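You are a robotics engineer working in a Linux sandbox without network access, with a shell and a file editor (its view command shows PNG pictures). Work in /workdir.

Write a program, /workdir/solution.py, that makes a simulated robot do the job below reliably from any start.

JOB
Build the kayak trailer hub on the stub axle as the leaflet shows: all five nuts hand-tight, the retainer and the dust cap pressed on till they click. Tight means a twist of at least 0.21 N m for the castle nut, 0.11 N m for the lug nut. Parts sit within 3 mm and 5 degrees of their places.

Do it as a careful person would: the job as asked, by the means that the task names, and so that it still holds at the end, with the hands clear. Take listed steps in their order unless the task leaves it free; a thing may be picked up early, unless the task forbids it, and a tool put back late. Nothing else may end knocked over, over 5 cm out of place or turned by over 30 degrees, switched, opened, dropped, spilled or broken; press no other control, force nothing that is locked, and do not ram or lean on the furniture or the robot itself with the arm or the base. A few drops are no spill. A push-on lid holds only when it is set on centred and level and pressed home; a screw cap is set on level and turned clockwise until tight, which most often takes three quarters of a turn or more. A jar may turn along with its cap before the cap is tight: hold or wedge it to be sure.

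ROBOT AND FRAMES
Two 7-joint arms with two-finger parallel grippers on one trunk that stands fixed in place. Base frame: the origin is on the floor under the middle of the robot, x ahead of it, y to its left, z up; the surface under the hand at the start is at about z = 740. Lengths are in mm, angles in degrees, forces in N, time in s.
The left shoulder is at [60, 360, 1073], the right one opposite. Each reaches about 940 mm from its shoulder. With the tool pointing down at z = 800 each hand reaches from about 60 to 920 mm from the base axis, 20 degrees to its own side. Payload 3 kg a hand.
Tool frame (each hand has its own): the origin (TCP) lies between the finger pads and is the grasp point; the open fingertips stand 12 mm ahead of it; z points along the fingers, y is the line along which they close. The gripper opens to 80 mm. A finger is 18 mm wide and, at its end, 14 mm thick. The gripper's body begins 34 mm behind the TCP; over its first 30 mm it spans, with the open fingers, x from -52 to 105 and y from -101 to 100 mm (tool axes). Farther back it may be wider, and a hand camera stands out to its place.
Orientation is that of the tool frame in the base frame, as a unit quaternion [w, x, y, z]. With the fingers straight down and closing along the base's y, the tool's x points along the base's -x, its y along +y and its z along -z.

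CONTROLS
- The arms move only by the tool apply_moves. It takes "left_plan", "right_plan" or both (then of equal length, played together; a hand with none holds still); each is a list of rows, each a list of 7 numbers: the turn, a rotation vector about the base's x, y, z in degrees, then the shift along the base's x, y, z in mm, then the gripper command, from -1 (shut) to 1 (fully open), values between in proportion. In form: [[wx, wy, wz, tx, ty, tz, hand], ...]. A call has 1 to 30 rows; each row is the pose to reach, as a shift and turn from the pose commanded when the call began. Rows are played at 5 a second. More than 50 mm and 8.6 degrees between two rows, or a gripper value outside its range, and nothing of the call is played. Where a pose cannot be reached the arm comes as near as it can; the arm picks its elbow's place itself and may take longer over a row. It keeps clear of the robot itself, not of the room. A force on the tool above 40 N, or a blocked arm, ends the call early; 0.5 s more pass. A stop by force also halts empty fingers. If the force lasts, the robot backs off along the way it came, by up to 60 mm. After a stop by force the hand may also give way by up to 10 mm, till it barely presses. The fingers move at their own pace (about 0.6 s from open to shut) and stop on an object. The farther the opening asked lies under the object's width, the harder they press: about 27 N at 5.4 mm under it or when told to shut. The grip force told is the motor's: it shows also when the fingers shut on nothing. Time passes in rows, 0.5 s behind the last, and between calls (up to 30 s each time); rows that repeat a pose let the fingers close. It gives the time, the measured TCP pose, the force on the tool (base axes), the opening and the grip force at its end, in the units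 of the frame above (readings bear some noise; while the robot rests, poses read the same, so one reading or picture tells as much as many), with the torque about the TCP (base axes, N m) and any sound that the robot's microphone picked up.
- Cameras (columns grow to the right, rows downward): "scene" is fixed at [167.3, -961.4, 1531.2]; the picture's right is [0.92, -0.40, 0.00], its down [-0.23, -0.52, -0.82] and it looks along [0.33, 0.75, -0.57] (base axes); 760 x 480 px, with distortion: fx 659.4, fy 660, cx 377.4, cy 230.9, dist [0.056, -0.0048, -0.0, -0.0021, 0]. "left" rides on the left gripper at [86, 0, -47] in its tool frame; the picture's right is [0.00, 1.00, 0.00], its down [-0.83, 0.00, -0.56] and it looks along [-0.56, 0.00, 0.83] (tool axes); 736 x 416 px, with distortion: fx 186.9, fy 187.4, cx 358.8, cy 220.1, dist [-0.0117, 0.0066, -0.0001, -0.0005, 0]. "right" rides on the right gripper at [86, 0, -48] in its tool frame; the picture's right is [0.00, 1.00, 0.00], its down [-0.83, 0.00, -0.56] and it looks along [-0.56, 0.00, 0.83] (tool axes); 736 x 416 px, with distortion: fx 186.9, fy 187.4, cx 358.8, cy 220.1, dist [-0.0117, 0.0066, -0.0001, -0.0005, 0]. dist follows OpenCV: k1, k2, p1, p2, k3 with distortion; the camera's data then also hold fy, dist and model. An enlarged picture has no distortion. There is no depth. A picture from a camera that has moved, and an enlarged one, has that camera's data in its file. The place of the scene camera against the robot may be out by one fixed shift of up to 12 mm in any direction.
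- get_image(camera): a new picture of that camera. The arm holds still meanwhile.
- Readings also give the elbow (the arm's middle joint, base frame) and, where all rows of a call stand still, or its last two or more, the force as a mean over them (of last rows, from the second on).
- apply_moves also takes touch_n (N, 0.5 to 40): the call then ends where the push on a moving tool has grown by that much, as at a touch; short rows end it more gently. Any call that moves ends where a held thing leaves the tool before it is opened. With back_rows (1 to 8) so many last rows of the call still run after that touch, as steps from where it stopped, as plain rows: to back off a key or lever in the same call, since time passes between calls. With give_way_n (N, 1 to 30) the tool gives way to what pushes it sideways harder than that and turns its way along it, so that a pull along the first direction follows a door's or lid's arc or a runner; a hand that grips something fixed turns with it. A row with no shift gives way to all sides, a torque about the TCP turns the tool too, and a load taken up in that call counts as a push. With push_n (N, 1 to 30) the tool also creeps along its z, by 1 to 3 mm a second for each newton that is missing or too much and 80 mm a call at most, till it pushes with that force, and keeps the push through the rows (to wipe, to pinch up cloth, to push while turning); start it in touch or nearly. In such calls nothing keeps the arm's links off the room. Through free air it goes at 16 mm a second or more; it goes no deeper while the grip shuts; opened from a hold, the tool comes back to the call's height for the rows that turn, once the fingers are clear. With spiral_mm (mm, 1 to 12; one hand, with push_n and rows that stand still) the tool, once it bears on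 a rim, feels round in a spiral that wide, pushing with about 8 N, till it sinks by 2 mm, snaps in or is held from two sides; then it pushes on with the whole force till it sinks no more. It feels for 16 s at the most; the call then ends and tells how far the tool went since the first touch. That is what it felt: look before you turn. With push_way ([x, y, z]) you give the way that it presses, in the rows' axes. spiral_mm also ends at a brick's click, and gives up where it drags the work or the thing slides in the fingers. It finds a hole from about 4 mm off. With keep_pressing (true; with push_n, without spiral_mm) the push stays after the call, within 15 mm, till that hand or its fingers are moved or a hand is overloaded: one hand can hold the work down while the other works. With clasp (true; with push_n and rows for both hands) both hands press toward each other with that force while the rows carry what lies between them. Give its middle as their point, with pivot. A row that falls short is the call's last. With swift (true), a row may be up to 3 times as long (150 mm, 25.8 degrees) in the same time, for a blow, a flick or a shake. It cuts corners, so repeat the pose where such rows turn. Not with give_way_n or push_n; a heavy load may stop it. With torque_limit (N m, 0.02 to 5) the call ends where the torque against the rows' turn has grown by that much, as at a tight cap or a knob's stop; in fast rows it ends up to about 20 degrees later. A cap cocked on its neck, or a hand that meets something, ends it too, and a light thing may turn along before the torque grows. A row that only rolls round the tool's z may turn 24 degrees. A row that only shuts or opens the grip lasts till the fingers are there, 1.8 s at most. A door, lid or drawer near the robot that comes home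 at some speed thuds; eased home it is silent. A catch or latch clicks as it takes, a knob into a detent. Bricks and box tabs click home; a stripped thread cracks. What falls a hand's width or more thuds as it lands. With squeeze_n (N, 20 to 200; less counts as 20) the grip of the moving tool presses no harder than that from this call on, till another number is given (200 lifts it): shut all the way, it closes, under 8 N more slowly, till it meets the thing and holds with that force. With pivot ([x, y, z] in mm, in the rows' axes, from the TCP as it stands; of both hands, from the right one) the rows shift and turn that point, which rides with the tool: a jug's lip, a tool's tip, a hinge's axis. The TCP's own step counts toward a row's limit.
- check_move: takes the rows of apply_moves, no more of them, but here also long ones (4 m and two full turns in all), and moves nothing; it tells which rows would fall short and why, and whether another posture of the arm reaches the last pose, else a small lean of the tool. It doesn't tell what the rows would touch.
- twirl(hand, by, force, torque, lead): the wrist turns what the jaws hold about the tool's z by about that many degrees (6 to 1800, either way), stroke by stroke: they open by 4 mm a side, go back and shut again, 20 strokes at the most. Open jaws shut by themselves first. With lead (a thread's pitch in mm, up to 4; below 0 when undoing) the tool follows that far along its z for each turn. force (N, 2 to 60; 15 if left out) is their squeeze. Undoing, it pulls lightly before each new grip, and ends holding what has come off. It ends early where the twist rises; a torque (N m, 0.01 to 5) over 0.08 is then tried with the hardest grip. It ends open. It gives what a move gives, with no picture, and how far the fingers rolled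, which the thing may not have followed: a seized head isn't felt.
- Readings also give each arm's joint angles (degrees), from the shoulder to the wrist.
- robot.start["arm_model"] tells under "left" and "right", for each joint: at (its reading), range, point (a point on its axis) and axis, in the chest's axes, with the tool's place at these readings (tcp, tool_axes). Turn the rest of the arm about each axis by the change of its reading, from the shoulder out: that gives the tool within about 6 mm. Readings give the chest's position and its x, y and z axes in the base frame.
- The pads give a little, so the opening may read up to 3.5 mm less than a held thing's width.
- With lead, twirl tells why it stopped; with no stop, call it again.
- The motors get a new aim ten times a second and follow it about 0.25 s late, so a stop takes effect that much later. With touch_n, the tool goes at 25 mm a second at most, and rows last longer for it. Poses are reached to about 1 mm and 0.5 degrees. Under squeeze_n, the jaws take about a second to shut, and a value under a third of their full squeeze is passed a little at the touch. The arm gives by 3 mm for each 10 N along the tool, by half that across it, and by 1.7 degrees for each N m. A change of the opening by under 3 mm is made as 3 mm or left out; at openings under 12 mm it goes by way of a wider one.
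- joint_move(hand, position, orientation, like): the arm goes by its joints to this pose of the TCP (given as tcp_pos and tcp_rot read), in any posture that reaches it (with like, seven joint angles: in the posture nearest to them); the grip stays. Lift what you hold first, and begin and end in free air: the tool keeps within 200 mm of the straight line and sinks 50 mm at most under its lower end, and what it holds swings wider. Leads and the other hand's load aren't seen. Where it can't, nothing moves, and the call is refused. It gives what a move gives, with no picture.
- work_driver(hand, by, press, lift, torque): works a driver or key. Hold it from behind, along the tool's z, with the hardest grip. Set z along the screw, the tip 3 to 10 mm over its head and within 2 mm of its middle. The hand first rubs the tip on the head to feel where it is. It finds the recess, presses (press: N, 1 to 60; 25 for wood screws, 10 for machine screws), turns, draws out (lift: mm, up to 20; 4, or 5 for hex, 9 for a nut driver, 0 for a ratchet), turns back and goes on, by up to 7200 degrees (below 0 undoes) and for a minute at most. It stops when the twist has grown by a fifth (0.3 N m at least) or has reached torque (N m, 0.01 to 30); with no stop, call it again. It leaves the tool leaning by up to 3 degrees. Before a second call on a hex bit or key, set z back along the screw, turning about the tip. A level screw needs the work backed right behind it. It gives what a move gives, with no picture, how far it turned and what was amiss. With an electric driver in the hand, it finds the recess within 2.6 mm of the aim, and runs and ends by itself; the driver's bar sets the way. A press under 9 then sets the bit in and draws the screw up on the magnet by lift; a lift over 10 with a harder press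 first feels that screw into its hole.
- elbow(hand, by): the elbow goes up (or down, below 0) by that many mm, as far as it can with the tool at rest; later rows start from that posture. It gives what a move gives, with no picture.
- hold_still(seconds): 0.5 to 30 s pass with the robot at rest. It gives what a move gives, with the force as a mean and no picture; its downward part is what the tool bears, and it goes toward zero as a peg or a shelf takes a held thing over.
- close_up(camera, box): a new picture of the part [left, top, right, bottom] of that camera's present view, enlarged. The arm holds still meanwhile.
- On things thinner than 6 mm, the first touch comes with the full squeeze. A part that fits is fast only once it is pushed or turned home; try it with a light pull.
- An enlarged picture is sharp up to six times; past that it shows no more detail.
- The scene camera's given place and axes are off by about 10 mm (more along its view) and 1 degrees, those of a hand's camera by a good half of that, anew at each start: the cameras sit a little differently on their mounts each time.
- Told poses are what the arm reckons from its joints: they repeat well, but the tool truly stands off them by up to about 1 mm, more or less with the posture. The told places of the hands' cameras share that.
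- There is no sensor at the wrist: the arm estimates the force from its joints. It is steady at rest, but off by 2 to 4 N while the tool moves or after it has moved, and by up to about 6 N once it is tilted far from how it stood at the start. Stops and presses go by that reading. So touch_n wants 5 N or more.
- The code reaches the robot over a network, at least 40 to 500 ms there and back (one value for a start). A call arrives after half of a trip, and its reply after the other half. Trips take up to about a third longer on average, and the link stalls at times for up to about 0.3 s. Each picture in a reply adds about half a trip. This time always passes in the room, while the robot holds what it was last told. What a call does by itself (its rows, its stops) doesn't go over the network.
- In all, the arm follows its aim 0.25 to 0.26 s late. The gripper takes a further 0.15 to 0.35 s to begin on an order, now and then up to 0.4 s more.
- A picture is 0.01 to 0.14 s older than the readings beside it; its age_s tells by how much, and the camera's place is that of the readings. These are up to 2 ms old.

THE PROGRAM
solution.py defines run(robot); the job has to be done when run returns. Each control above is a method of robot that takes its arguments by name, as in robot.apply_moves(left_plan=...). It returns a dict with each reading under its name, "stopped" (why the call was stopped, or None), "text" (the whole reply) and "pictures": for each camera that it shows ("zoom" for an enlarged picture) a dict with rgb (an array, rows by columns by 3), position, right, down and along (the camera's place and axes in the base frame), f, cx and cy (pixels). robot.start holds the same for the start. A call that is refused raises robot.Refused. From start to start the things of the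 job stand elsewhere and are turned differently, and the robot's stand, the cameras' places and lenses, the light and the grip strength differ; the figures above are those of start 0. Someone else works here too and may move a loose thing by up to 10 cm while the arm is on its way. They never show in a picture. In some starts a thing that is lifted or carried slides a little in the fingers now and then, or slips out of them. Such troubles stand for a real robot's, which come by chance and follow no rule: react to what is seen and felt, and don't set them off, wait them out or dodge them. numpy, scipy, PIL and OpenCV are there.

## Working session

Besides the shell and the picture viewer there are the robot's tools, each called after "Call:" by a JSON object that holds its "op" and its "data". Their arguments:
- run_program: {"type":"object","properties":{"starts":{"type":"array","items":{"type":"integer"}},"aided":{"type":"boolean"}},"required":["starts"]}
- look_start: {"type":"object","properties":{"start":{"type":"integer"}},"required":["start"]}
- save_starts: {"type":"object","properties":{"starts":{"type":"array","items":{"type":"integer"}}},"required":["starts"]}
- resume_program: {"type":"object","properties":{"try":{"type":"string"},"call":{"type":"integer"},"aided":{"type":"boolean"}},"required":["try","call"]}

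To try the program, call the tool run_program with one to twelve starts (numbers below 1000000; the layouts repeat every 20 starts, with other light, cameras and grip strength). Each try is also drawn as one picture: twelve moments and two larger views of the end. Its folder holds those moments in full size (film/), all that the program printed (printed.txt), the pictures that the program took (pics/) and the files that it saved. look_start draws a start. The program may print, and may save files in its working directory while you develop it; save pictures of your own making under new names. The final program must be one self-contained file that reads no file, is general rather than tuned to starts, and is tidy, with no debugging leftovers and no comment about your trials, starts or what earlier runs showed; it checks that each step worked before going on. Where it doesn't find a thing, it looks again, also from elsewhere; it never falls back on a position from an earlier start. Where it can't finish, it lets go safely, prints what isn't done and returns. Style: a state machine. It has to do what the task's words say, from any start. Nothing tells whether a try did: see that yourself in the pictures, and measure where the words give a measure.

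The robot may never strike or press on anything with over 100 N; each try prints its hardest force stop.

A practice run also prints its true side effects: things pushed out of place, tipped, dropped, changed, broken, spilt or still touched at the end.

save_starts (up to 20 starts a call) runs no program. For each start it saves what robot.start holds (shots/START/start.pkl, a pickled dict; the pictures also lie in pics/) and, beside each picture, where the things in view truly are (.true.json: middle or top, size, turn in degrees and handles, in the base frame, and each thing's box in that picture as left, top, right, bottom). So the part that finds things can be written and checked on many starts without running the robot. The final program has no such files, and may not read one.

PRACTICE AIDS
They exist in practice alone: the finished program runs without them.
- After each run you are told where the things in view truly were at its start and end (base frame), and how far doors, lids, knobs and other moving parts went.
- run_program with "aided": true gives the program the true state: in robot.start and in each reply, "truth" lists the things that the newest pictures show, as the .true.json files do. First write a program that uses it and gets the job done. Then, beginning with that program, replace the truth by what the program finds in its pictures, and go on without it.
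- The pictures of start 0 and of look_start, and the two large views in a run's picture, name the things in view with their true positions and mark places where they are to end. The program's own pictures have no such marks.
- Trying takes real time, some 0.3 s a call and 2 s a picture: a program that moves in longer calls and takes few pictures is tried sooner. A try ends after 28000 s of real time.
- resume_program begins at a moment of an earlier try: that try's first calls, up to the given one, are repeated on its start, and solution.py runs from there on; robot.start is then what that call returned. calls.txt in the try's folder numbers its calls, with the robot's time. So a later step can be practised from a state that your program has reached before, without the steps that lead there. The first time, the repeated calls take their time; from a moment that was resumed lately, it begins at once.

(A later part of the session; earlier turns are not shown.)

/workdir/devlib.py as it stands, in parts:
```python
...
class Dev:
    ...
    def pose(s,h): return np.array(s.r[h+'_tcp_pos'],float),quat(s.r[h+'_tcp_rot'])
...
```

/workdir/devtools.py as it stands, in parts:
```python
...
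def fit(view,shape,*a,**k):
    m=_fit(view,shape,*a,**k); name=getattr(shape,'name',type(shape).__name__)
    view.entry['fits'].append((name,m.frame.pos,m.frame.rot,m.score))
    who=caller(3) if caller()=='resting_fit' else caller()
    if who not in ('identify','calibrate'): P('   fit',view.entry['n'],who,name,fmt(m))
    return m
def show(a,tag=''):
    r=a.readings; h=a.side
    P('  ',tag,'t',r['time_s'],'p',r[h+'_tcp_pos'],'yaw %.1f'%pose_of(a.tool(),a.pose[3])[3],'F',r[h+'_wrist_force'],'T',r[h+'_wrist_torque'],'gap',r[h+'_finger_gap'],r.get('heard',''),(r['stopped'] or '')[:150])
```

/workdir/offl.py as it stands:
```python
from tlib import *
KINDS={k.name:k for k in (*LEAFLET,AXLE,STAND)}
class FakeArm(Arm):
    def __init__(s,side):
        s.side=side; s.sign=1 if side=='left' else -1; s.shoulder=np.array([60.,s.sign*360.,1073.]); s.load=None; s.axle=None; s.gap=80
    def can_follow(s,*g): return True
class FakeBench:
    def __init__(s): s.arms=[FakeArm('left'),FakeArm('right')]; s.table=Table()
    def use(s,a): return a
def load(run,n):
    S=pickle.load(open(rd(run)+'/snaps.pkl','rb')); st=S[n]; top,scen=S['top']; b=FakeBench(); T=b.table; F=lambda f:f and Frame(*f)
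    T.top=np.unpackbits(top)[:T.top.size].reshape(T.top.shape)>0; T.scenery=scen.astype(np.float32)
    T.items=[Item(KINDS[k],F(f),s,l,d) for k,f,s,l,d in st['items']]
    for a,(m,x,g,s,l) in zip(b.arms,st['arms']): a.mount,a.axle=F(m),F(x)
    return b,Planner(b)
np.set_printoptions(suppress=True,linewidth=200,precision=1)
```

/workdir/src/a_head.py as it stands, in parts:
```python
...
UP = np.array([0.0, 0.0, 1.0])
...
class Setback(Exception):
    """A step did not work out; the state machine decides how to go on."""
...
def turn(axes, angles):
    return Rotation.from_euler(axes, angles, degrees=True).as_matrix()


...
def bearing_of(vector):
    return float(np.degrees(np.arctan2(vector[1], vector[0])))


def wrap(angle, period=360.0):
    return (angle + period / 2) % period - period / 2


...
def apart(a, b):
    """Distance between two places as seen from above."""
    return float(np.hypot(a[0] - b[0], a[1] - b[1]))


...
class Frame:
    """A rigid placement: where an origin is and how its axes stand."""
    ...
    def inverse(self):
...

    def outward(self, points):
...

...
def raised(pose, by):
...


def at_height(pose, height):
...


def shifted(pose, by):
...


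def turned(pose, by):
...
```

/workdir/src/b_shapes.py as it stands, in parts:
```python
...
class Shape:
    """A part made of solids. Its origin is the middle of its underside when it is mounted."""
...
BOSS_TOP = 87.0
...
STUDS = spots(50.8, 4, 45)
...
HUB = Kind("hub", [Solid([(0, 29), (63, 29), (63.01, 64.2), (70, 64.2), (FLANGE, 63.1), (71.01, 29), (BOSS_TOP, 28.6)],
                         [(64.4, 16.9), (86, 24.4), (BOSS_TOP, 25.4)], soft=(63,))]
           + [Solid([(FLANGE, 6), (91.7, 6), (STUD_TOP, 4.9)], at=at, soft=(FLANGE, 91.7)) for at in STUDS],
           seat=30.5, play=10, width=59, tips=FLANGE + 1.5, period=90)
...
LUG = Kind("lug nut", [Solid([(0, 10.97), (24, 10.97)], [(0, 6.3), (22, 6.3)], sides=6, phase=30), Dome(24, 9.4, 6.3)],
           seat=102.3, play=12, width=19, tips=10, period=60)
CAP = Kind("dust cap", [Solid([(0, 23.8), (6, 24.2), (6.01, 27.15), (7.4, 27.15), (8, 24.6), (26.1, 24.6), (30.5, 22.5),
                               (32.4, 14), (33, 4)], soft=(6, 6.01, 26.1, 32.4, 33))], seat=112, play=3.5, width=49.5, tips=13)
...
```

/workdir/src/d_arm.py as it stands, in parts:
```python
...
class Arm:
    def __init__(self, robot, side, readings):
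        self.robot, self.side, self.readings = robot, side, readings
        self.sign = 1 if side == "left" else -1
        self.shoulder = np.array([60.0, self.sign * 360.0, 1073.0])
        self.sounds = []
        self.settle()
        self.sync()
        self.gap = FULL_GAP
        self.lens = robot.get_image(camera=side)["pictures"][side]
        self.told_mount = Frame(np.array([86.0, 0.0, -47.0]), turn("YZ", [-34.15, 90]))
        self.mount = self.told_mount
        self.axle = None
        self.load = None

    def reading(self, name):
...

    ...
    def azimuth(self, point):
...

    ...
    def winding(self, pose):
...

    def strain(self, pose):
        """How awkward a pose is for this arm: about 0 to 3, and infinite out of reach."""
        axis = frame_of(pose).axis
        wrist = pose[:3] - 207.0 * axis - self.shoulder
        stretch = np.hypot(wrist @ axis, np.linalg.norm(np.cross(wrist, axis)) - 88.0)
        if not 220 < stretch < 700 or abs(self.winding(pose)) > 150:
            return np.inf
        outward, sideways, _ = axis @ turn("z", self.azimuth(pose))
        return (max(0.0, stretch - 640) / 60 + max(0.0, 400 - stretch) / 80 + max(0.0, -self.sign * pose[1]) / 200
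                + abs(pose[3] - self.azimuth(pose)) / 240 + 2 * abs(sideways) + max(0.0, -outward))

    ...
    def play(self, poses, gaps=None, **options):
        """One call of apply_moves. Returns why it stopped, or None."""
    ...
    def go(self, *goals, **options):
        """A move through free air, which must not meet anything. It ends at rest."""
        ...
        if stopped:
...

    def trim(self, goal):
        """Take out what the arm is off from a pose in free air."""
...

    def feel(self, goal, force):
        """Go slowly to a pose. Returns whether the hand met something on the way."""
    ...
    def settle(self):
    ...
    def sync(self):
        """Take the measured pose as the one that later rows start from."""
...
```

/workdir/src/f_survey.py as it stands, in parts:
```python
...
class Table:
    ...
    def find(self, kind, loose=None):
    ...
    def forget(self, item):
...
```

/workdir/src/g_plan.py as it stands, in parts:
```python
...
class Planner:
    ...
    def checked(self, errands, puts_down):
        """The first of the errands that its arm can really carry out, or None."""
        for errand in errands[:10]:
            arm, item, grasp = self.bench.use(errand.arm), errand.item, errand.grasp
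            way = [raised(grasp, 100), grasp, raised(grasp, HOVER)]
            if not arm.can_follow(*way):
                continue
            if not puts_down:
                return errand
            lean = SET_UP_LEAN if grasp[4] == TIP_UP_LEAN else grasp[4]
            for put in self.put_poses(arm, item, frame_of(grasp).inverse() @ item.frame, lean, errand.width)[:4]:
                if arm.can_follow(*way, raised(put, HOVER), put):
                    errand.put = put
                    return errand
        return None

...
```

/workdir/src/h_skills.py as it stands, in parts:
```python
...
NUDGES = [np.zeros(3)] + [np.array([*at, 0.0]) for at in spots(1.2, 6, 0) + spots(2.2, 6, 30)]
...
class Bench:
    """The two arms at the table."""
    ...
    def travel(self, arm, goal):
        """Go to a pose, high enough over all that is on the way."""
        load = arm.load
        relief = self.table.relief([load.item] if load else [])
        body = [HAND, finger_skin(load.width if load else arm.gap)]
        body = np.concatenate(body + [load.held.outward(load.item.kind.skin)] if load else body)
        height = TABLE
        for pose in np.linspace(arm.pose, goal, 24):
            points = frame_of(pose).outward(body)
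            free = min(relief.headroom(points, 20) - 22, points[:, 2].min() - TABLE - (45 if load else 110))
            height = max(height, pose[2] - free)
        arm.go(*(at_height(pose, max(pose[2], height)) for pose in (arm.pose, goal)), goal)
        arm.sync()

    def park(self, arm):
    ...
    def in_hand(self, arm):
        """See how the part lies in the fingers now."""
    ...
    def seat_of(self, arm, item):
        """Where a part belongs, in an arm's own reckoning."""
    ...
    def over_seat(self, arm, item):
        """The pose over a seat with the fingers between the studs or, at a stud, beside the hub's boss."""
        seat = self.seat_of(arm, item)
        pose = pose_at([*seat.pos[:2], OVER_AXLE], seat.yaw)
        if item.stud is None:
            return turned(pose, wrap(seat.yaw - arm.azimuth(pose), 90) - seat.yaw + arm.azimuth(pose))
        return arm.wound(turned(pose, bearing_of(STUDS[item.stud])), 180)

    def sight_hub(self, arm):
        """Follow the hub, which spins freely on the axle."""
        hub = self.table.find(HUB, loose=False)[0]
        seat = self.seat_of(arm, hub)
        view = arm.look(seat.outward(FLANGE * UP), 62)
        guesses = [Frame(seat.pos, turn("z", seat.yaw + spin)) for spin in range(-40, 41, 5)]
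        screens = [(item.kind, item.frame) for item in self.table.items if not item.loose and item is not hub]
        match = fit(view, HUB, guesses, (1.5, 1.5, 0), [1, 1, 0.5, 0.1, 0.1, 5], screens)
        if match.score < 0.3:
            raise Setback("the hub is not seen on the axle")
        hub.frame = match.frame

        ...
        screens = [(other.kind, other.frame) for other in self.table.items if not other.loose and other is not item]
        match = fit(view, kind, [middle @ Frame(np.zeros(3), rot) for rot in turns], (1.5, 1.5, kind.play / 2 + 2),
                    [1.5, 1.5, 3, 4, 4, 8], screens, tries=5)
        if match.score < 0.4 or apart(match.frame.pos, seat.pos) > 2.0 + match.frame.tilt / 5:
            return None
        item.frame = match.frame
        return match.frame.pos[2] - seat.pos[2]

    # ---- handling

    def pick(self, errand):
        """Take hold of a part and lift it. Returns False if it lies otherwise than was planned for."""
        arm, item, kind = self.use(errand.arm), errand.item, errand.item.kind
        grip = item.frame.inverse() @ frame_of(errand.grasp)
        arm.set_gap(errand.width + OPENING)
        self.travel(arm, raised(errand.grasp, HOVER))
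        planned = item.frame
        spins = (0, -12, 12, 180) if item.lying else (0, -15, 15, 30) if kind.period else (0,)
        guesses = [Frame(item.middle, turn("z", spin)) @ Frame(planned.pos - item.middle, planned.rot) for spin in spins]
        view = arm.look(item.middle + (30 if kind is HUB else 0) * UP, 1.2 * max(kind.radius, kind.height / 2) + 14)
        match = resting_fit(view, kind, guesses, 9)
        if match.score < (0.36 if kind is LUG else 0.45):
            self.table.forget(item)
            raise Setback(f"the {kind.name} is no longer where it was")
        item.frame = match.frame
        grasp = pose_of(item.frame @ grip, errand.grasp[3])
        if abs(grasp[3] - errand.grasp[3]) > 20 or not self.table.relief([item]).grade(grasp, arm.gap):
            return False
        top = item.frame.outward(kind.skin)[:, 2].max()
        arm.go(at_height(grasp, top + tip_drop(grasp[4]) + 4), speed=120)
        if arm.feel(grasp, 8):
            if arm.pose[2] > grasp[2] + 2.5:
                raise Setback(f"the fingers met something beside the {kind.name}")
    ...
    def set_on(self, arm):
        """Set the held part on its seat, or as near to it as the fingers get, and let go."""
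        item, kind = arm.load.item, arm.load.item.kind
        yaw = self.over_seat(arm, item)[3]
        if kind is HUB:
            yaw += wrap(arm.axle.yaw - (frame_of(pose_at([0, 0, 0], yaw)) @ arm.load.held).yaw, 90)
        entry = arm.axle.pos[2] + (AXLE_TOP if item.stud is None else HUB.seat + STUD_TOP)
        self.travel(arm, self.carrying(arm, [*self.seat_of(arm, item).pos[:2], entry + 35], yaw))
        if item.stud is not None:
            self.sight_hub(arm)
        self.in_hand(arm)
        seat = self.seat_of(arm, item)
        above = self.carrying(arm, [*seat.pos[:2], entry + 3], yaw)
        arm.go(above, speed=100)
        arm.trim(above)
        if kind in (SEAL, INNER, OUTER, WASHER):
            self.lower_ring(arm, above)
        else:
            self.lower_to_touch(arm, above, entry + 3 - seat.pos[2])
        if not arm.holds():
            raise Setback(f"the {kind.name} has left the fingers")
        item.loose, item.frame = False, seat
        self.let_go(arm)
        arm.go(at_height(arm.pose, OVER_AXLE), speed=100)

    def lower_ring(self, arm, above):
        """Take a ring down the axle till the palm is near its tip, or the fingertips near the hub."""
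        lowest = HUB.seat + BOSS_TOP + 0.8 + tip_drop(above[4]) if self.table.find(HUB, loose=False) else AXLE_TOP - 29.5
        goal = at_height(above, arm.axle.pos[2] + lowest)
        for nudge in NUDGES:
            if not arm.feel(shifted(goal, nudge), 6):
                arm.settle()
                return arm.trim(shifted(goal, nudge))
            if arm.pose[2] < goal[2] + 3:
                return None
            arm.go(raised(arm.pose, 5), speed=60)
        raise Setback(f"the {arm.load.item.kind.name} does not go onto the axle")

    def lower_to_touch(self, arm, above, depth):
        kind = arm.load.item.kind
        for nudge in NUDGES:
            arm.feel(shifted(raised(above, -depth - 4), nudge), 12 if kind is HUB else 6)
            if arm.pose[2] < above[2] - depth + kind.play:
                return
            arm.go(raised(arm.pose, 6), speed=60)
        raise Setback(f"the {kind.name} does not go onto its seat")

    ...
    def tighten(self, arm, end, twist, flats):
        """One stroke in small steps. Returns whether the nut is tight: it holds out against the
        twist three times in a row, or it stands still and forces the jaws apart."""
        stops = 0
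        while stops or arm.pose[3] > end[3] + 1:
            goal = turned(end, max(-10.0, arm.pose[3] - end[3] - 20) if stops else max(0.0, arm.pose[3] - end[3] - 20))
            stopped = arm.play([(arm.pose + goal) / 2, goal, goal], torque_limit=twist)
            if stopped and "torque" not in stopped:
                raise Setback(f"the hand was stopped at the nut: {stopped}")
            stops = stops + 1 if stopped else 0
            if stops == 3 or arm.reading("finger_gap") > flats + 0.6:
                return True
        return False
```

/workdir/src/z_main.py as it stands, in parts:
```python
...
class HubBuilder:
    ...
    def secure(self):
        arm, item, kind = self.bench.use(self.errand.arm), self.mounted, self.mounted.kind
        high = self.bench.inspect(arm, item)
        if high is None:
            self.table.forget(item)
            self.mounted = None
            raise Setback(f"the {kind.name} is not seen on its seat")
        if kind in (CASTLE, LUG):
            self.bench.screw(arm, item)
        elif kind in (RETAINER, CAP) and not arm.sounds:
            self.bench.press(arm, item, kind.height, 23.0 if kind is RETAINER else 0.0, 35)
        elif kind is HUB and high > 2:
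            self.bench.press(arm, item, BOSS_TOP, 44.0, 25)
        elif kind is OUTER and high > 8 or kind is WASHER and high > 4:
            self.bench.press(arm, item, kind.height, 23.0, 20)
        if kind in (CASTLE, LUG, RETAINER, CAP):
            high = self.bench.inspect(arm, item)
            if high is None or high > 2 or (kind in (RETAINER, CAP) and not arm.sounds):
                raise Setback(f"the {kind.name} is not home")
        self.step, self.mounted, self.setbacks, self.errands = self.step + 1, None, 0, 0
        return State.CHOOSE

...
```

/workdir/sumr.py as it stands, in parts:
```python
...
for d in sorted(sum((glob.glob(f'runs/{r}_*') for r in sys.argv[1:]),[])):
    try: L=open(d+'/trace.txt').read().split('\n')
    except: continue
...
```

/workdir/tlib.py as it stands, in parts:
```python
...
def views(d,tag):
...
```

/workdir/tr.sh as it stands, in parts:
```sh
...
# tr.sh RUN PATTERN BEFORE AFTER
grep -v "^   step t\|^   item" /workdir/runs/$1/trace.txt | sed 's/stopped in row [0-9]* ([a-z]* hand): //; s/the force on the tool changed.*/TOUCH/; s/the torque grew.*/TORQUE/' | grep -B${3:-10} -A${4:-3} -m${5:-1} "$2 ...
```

```bash
cd /workdir && cat > ed.py <<'E'
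def sub(p,a,b):
    p='/workdir/'+p; s=open(p).read(); assert s.count(a)==1,(p,a,s.count(a)); open(p,'w').write(s.replace(a,b))
def between(p,a,b,new):
    p='/workdir/'+p; s=open(p).read(); i=s.index(a); j=s.index(b,i) if b else len(s); open(p,'w').write(s[:i]+new+s[j:])
A,S,V,D,R,F,G,H,M=['src/%s.py'%n for n in 'a_head b_shapes c_vision d_arm e_room f_survey g_plan h_skills z_main'.split()]
E
python3 - <<'E'
from ed import *
# arm
sub(D,'''        self.sounds = []
''','''        self.sounds, self.unreached = [], []
''')
sub(D,'''        if not 220 < stretch < 700 or abs(self.winding(pose)) > 150:
            return np.inf
''','''        tried = any(apart(pose, other) < 40 and np.abs(pose - other)[3:].max() < 15 for other in self.unreached)
        if tried or not 220 < stretch < 700 or abs(self.winding(pose)) > 150:
            return np.inf
''')
sub(D,'''                + abs(pose[3] - self.azimuth(pose)) / 240 + 2 * abs(sideways) + max(0.0, -outward))''','''                + abs(pose[3] - self.azimuth(pose)) / 240 + max(0.0, abs(self.winding(pose)) - 105) / 10
                + 2 * abs(sideways) + max(0.0, -outward))''')
sub(D,'''            self.sync()
            if np.linalg.norm(self.pose[:3] - goal[:3]) < 0.25 and np.abs(self.pose[3:] - goal[3:]).max() < 0.3:
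                break
            self.go(goal, speed=60)
''','''            off = self.reading("tcp_pos") - goal[:3]
            if np.hypot(off[0], off[1]) < 0.3 and abs(off[2]) < 0.7:
                break
            self.pose = shifted(goal, off)
            self.go(goal, speed=60)
''')
sub(H,'''goal)), goal)
        arm.sync()
''','''goal)), goal)
        arm.pose[:3] = arm.reading("tcp_pos")
''')
sub(H,'''stopped = arm.play([(arm.pose + goal) / 2, goal, goal], torque_limit=twist)''','''stopped = arm.play([*np.linspace(arm.pose, goal, 4)[1:], goal], torque_limit=twist)''')
sub(H,'''            goal = turned(end, max(-10.0, arm.pose[3] - end[3] - 20) if stops else max(0.0, arm.pose[3] - end[3] - 20))
''','''            goal = turned(end, max(-10.0 if stops else 0.0, arm.pose[3] - end[3] - 20))
''')
# planner
sub(G,'''            if not arm.can_follow(*way):
                continue
''','''            if not arm.can_follow(*way):
                arm.unreached.append(grasp)
                continue
''')
between(H,'    def sight_hub(self','    # ---- handling','''    def screens(self, *apart_from):
        return [(item.kind, item.frame) for item in self.table.items if not item.loose and item not in apart_from]

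    def sight_hub(self, arm):
        """Follow the hub, which spins freely on the axle, by its bare studs."""
        hub, lugs = self.table.find(HUB, loose=False)[0], self.table.find(LUG, loose=False)
        seat = self.seat_of(arm, hub)
        studs = Shape([stud for k, stud in enumerate(HUB.solids[1:]) if all(lug.stud != k for lug in lugs)])
        view = arm.look(seat.outward(BOSS_TOP * UP), 52)
        guesses = [seat @ Frame(np.zeros(3), turn("z", spin)) for spin in np.arange(-44, 45, 1.5)]
        screens = self.screens(hub) + [(Shape(HUB.solids[:1]), seat)]
        match = fit(view, studs, guesses, (1, 1, 0), [0.5, 0.5, 0.5, 0.01, 0.01, 3], screens, tries=2)
        if match.score < 0.3:
            raise Setback("the studs of the hub are not seen")
        hub.frame = Frame(seat.pos, match.frame.rot)
        return match.frame

    def inspect(self, arm, item):
        """Look at a part on its seat, if need be from two sides. Returns how far it stands above the
        seat, or None if it is not there."""
        kind, hubs = item.kind, self.table.find(HUB, loose=False)
        for side in (0, 50):
            over = self.over_seat(arm, item)
            self.travel(arm, turned(over, -side * np.sign(arm.winding(over))))
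            if hubs and kind not in (HUB, LUG, CAP):
                self.sight_hub(arm)
            seat = self.seat_of(arm, item)
            middle = Frame(seat.pos + kind.play / 2 * UP, seat.rot)
            view = arm.look(middle.outward(kind.height * (0.8 if kind is HUB else 0.5) * UP),
                            1.1 * max(kind.radius, kind.height / 2) + 8)
            turns = ([turn("z", yaw) for yaw in np.arange(-kind.period / 2, kind.period / 2, 7.5)] if kind.period else
                     [np.eye(3)] + [turn("zyz", [-way, 8, way]) for way in range(0, 360, 60)])
            swings = [arm.axle @ Frame(np.zeros(3), turn("z", spin)) @ arm.axle.inverse()
                      for spin in (range(-9, 10, 3) if kind is LUG else (0,))]
            guesses = [swing @ middle @ Frame(np.zeros(3), rot) for swing in swings for rot in turns]
            match = fit(view, kind, guesses, (1, 1, kind.play / 2 + 2), [0.5, 0.5, 3, 4, 4, 8], self.screens(item), tries=5)
            spin = wrap(bearing_of(match.frame.pos - arm.axle.pos) - bearing_of(seat.pos - arm.axle.pos))
            if match.score > 0.4 and abs(apart(match.frame.pos, arm.axle.pos) - apart(seat.pos, arm.axle.pos)) < 2.5:
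                item.frame = match.frame
                if kind is LUG:
                    hubs[0].frame = hubs[0].frame @ Frame(np.zeros(3), turn("z", spin))
                return match.frame.pos[2] - seat.pos[2]
        return None

''')
sub(H,'''        if item.stud is not None:
            self.sight_hub(arm)
        self.in_hand(arm)
        seat = self.seat_of(arm, item)
''','''        seat = self.seat_of(arm, item)
        if item.stud is not None:
            seat.pos[:2] = self.sight_hub(arm).outward(np.array([*STUDS[item.stud], 0.0]))[:2]
        self.in_hand(arm)
''')
between(H,'        for nudge in NUDGES:\n            if not arm.feel(shifted(goal, nudge), 6):','    def lower_to_touch','''        for nudge in NUDGES:
            if not arm.feel(shifted(goal, nudge), 6):
                arm.settle()
                return arm.trim(shifted(goal, nudge))
            for _ in range(4 if arm.pose[2] < above[2] - 10 else 0):
                if arm.pose[2] < goal[2] + 3:
                    return None
                arm.feel(at_height(arm.pose, goal[2]), 10)
            arm.go(raised(arm.pose, 5), speed=60)
        raise Setback(f"the {arm.load.item.kind.name} does not go onto the axle")

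''')
sub(M,'''            self.table.forget(item)
            self.mounted = None
''','''            self.table.forget(item)
            self.mounted, self.lost = None, item
''')
sub(M,'''        self.step, self.mounted, self.setbacks, self.errands = self.step + 1, None, 0, 0''','''        self.step, self.mounted, self.lost, self.setbacks, self.errands = self.step + 1, None, None, 0, 0''')
sub('offl.py',"s.gap=80","s.gap=80; s.unreached=[]")
E
cat > t_.py <<'E'
from offl import *
import time,re
class A2(FakeArm):
    def look(s,*a): return s.v
B=Bench.__new__(Bench); B.travel=lambda *a:None
for run in sorted(glob.glob('runs/034_*')):
    S=pickle.load(open(run+'/snaps.pkl','rb')); Vs=views(run,None); L=open(run+'/trace.txt').read().split('\n'); call=None; row=[]
    for l in L:
        m=re.match(r'(MOUNT|SECURE) call (\d+)',l)
        if m: call=int(m[2]); first=True
        m=re.match(r'   fit (\d+) (sight_hub|inspect)',l)
        if not m: continue
        v=Vs[int(m[1])]; b,p=load(run[5:],call); B.table=b.table; a=b.arms[v.entry['side']=='right']; a.__class__=A2; a.v=v; old=v.entry['fits'][0]; t=time.time()
        if m[2]=='sight_hub':
            if S[call]['state']=='secure' and S[call]['step']>=7: continue
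            try: f=B.sight_hub(a); row.append('hub %.1f/%.1f'%(Frame(*old[1:3]).yaw,f.yaw))
            except Setback: row.append('hub FAIL')
        else:
            it=b.table.items[S[call]['mounted']]; sh=B.sight_hub; B.sight_hub=lambda a:None; h=B.inspect(a,it); del B.sight_hub
            row.append('%s %.1f/%s %.1f'%(it.kind.name[:5],old[1][2]-740-it.kind.seat,h and round(h,1),apart(old[1],it.frame.pos))+(' yaw %.1f'%b.table.find(HUB)[0].frame.yaw if it.kind is LUG else ''))
    print(run,' | '.join(row),flush=True)
E
time python3 t_.py
```

```text
runs/034_start0 greas 2.7/2.6 0.0 | inner 2.6/2.4 0.0 | hub 1.3/1.2 0.0 | hub 2.0/2.8 | outer 8.8/8.7 0.0 | hub 3.0/2.9 | washe 7.6/7.4 0.1 | hub 2.9/2.9 | castl 6.5/6.4 0.0 | hub 2.8/2.8 | castl 0.4/0.1 0.1 | hub 2.8/2.8 | retai 1.4/1.3 0.0 | hub 2.8/2.8 | retai -0.0/-0.1 0.0 | hub 2.7/2.7 | lug n 9.3/9.5 0.2 yaw 2.6 | lug n 0.2/0.9 0.4 yaw 3.0 | hub 2.8/2.7 | lug n 9.3/9.2 0.0 yaw 3.3 | lug n 0.2/0.2 0.1 yaw 1.7 | lug n 0.5/0.6 0.1 yaw 2.3 | hub 1.6/1.7 | lug n 9.3/9.2 0.0 yaw 1.3 | lug n 0.3/0.2 0.0 yaw 2.3 | hub 2.4/2.1 | lug n 9.2/9.2 0.2 yaw 2.4 | lug n 0.4/0.3 0.0 yaw 1.6 | dust  1.0/0.9 0.0 | dust  -0.2/-0.3 0.0
runs/034_start1 greas 4.5/4.3 0.0 | inner 4.8/4.5 0.0 | hub 1.5/1.2 0.1 | hub 0.1/0.0 | outer 8.5/7.5 1.0 | hub 0.1/0.1 | washe 7.1/7.1 0.1 | hub 0.0/0.1 | castl 6.2/5.9 0.3 | hub -0.4/-0.4 | castl -0.1/-0.1 0.1 | hub -0.4/-0.4 | retai 1.0/1.1 0.0 | hub -0.4/-0.4 | retai -0.2/-0.2 0.1 | hub -0.4/-0.4 | lug n 8.9/9.3 0.2 yaw -0.6 | lug n 0.1/0.1 0.0 yaw -1.2 | hub -0.6/-0.8 | lug n 8.9/9.1 0.1 yaw -0.7 | lug n 0.1/0.4 0.2 yaw -1.3 | hub -1.8/-1.9 | lug n 9.4/9.2 0.0 yaw -1.2 | lug n 0.3/0.1 0.0 yaw -1.8 | hub -2.0/-1.0 | lug n 9.3/9.5 0.3 yaw -1.5 | lug n 0.8/0.3 0.1 yaw -2.6 | dust  0.6/0.7 0.1 | dust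  -0.6/-0.6 0.0
runs/034_start2 greas 3.4/3.8 0.0 | inner 3.5/3.9 0.1 | hub 2.1/2.3 0.0 | hub -0.1/-0.0 | outer 0.4/-0.3 0.9 | hub -0.0/-0.0 | washe -0.4/-0.4 0.1 | hub 0.1/0.1 | castl 6.4/6.4 0.0 | hub -0.0/0.0 | castl 0.4/0.4 0.0 | hub -0.2/-0.1 | retai 0.7/1.0 0.1 | hub -0.2/-0.2 | retai -0.4/-0.2 0.0 | hub 0.0/0.0 | lug n 9.0/9.2 0.1 yaw 0.1 | lug n 0.2/0.8 0.3 yaw 0.1 | hub -0.1/-0.3 | lug n 9.3/9.4 0.0 yaw 0.3 | lug n -0.0/0.2 0.1 yaw -0.4 | hub -1.1/-1.1 | lug n 9.0/9.3 0.0 yaw -1.4 | lug n 0.1/0.5 0.1 yaw -1.8 | hub -1.2/-0.9 | lug n 8.9/9.2 0.1 yaw -1.3 | lug n 0.2/0.3 0.0 yaw -1.4 | dust  0.8/0.9 0.0 | dust  -0.4/-0.3 0.0
runs/034_start3 greas 4.2/4.1 0.1 | inner 4.4/3.8 0.0 | hub 2.6/2.5 0.1 | hub 0.3/2.0 | outer 10.8/10.2 0.1 | hub 0.3/2.0 | washe 7.9/7.5 0.0 | hub 0.5/2.0 | castl 6.8/6.4 0.0 | hub 2.0/1.9 | castl 0.7/0.2 0.0 | hub 1.9/1.9 | retai 1.8/1.4 0.0 | hub 2.0/1.9 | retai 0.5/0.0 0.0 | hub 2.0/1.9 | lug n 9.6/9.0 0.0 yaw 1.4 | lug n 0.9/0.6 0.1 yaw 1.7 | hub 2.0/2.0 | lug n 9.6/9.2 0.0 yaw 2.5 | lug n 0.6/0.5 0.2 yaw 1.8
runs/034_start4 greas 3.4/3.6 0.1 | inner 0.3/-0.7 1.2 | hub 2.7/2.3 0.2 | hub -1.8/-1.8 | outer 13.5/10.4 2.6
runs/034_start5 greas 3.4/3.4 0.0 | inner 3.8/3.2 0.1 | hub 1.8/1.4 0.1 | hub 0.4/0.4 | outer 1.4/1.1 0.4 | hub 0.3/0.3 | washe 1.0/0.9 0.0 | hub 0.3/0.3 | castl 6.2/6.2 0.0 | hub -0.5/-0.5 | castl 0.0/0.1 0.0 | hub -0.5/-0.6 | retai 1.1/1.0 0.1 | hub -0.5/-0.6 | retai -0.1/-0.2 0.0 | hub -1.1/-1.0 | lug n 9.2/8.9 0.1 yaw -0.8 | lug n 0.3/0.4 0.3 yaw -2.1 | hub -1.5/-1.5 | lug n 9.1/8.9 0.2 yaw -1.1 | lug n 0.2/1.2 0.5 yaw -1.4 | hub -1.8/-1.8 | lug n 9.3/9.2 0.1 yaw -2.4 | lug n 0.3/1.3 0.5 yaw -1.6 | hub -1.6/-2.6 | lug n 9.8/9.4 0.0 yaw -1.2
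real	0m45.177s
user	0m43.071s
sys	0m2.263s
```

```bash
cd /workdir; ls; wc -l src/*; cat build.sh
```

```text
__pycache__
ba.py
build.sh
devlib.py
devrun.py
devtools.py
ed.py
exp.py
expl.py
finger.pkl
fingerfit.py
mont.py
offl.py
pics
prof.py
runs
shots
shw.py
solution.py
src
start0
sumr.py
t2_.py
t_.py
tlib.py
tr.sh
x1.py
  120 src/a_head.py
  180 src/b_shapes.py
  128 src/c_vision.py
  202 src/d_arm.py
   78 src/e_room.py
  173 src/f_survey.py
  166 src/g_plan.py
  363 src/h_skills.py
  177 src/z_main.py
 1587 total
#!/bin/bash
# build.sh dev [STOP_AFTER] | resume RUN CALL [STOP_AFTER] [extra.py] | final
cd /workdir
case $1 in
 dev) cat src/*.py devtools.py devrun.py > solution.py; echo "STOP_AFTER=${2:-99}" >> solution.py; [ -n "$3" ] && cat $3 >> solution.py;;
 resume) cat src/*.py devtools.py devrun.py > solution.py; echo "STOP_AFTER=${4:-99}" >> solution.py
  python3 - $2 $3 >> solution.py <<'P'
import sys,glob,pickle,zlib,base64
S=pickle.load(open(glob.glob(f'/workdir/runs/{sys.argv[1]}*')[0]+'/snaps.pkl','rb')); n=int(sys.argv[2])
print('RESUME=(%r,%d)'%(base64.b85encode(zlib.compress(pickle.dumps((S[n],S['top'])),9)),n))
P
  [ -n "$5" ] && cat $5 >> solution.py;;
 final) cat src/*.py > solution.py;;
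esac
python3 -m py_compile solution.py
```

```bash
cd /workdir; cat src/z_main.py
```

```text
# ---------------------------------------------------------------- the state machine

class State(Enum):
    SURVEY = auto()
    CHOOSE = auto()
    SEARCH = auto()
    FETCH = auto()
    SET_DOWN = auto()
    MOUNT = auto()
    SECURE = auto()
    RECOVER = auto()
    FINISH = auto()
    END = auto()


class HubBuilder:
    """Each state is a method that does its work and names the next state."""
    MOST_SETBACKS = 8
    MOST_ERRANDS = 24

    def __init__(self, robot):
        self.robot = robot
        self.bench = Bench(robot)
        self.table = self.bench.table
        self.planner = Planner(self.bench)
        self.step = 0
        self.errand = None
        self.mounted = self.lost = None
        self.setbacks = self.errands = 0

    def run(self):
        state = State.SURVEY
        while state is not State.END:
            try:
                state = getattr(self, state.name.lower())()
            except (Setback, self.robot.Refused) as setback:
                print(f"Setback: {setback}")
                self.setbacks += 1
                state = State.END if state is State.FINISH else State.RECOVER

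    def missing(self):
        """The kinds of parts that are still needed and have not been found."""
        needed = LEAFLET[self.step:]
        return [kind for kind in needed if len(self.table.find(kind, loose=True)) < needed.count(kind)]

    def survey(self):
        for arm in self.bench.arms:
            self.bench.calibrate(arm)
        for again in (False, True):
            if not again or self.missing() or not self.table.find(AXLE):
                for index in range(len(self.bench.viewpoints(again))):
                    self.table.study(self.bench.view_from(*self.bench.viewpoints(again)[index]))
        if not self.table.find(AXLE):
            raise Setback("the stub axle is not found")
        self.table.chart()
        for arm in self.bench.arms:
            self.bench.gauge(arm)
        if not any(arm.axle for arm in self.bench.arms):
            raise Setback("the tip of the axle is not found")
        return State.CHOOSE

    def choose(self):
        if self.step == len(LEAFLET) or self.errands > self.MOST_ERRANDS:
            return State.FINISH
        if self.mounted:
            return State.SECURE
        kind = LEAFLET[self.step]
        items = self.table.find(kind, loose=True)
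        if not items:
            return State.SEARCH
        items = sorted(items[:LEAFLET[self.step:].count(kind)], key=lambda item: item.lying)
        self.errand = self.planner.clear_round_axle() if kind is HUB else None
        for plan in (self.planner.advance, self.planner.make_way):
            for item in items:
                self.errand = self.errand or plan(item)
        if not self.errand:
            self.table.forget(items[0])
            raise Setback(f"the hand cannot get at the {kind.name}")
        self.errands += 1
        return State.FETCH

    def search(self):
        kind = LEAFLET[self.step]
        for again in (False, True):
            for viewpoint in self.viewpoints_near_errand(again):
                self.table.study(self.bench.view_from(*viewpoint))
                if self.table.find(kind, loose=True):
                    return State.CHOOSE
            if self.lost and self.bench.inspect(self.bench.use(self.errand.arm), self.lost) is not None:
                self.mounted, self.lost, self.lost.loose = self.lost, None, False
                self.table.items.append(self.mounted)
                return State.SECURE
        print(f"The {kind.name} is not found.")
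        return State.FINISH

    def viewpoints_near_errand(self, again=False):
        near = self.errand.item.middle if self.errand else self.table.find(AXLE)[0].middle
        return sorted(self.bench.viewpoints(again), key=lambda place: apart(place, near - [60, 0, 0]))

    def fetch(self):
        if not self.bench.pick(self.errand):
            return State.CHOOSE
        return State.MOUNT if self.errand.put is None else State.SET_DOWN

    def set_down(self):
        self.bench.put_down(self.errand.arm, self.errand.put)
        return State.CHOOSE

    def mount(self):
        arm, item = self.errand.arm, self.errand.item
        if item.kind is LUG:
            taken = [other.stud for other in self.table.find(LUG, loose=False)]
            choices = [Item(LUG, item.frame, stud=stud) for stud in range(len(STUDS)) if stud not in taken]
            item.stud = min(choices, key=lambda choice: arm.strain(self.bench.over_seat(arm, choice))).stud
        arm.sounds.clear()
        self.lost = item
        self.bench.set_on(arm)
        self.mounted, self.lost = item, None
        return State.SECURE

    def secure(self):
        arm, item, kind = self.bench.use(self.errand.arm), self.mounted, self.mounted.kind
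        high = self.bench.inspect(arm, item)
        if high is None:
            self.table.forget(item)
            self.mounted, self.lost = None, item
            raise Setback(f"the {kind.name} is not seen on its seat")
        if kind in (CASTLE, LUG):
            self.bench.screw(arm, item)
        elif kind in (RETAINER, CAP) and not arm.sounds:
            self.bench.press(arm, item, kind.height, 23.0 if kind is RETAINER else 0.0, 35)
        elif kind is HUB and high > 2:
            self.bench.press(arm, item, BOSS_TOP, 44.0, 25)
        elif kind is OUTER and high > 8 or kind is WASHER and high > 4:
            self.bench.press(arm, item, kind.height, 23.0, 20)
        if kind in (CASTLE, LUG, RETAINER, CAP):
            high = self.bench.inspect(arm, item)
            if high is None or high > 2 or (kind in (RETAINER, CAP) and not arm.sounds):
                raise Setback(f"the {kind.name} is not home")
        self.step, self.mounted, self.lost, self.setbacks, self.errands = self.step + 1, None, None, 0, 0
        return State.CHOOSE

    def recover(self):
        if self.setbacks > self.MOST_SETBACKS:
            return State.FINISH
        for arm in self.bench.arms:
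            self.bench.withdraw(arm)
            if arm.load:
                load, self.lost = arm.load, None
                load.item.stud = None
                for put in self.planner.put_poses(arm, load.item, load.held, self.errand.grasp[4], load.width)[:1]:
                    self.bench.put_down(arm, put)
                    return State.CHOOSE
                return State.FINISH
        if not any(arm.axle for arm in self.bench.arms):
            return State.SURVEY
        if not self.mounted:
            self.table.study(self.bench.view_from(*self.viewpoints_near_errand()[0]))
        return State.CHOOSE

    def finish(self):
        undone = [kind.name for kind in LEAFLET[self.step:]]
        print(f"Not done: {', '.join(undone)}." if undone else "The hub is built.")
        for arm in self.bench.arms:
            if arm.load:
                arm.move(at_height(arm.pose, TABLE), speed=25, touch_n=12)
                self.bench.let_go(arm)
            self.bench.withdraw(arm)
        for arm in self.bench.arms:
            self.bench.park(arm)
        return State.END


def run(robot):
    HubBuilder(robot).run()
```

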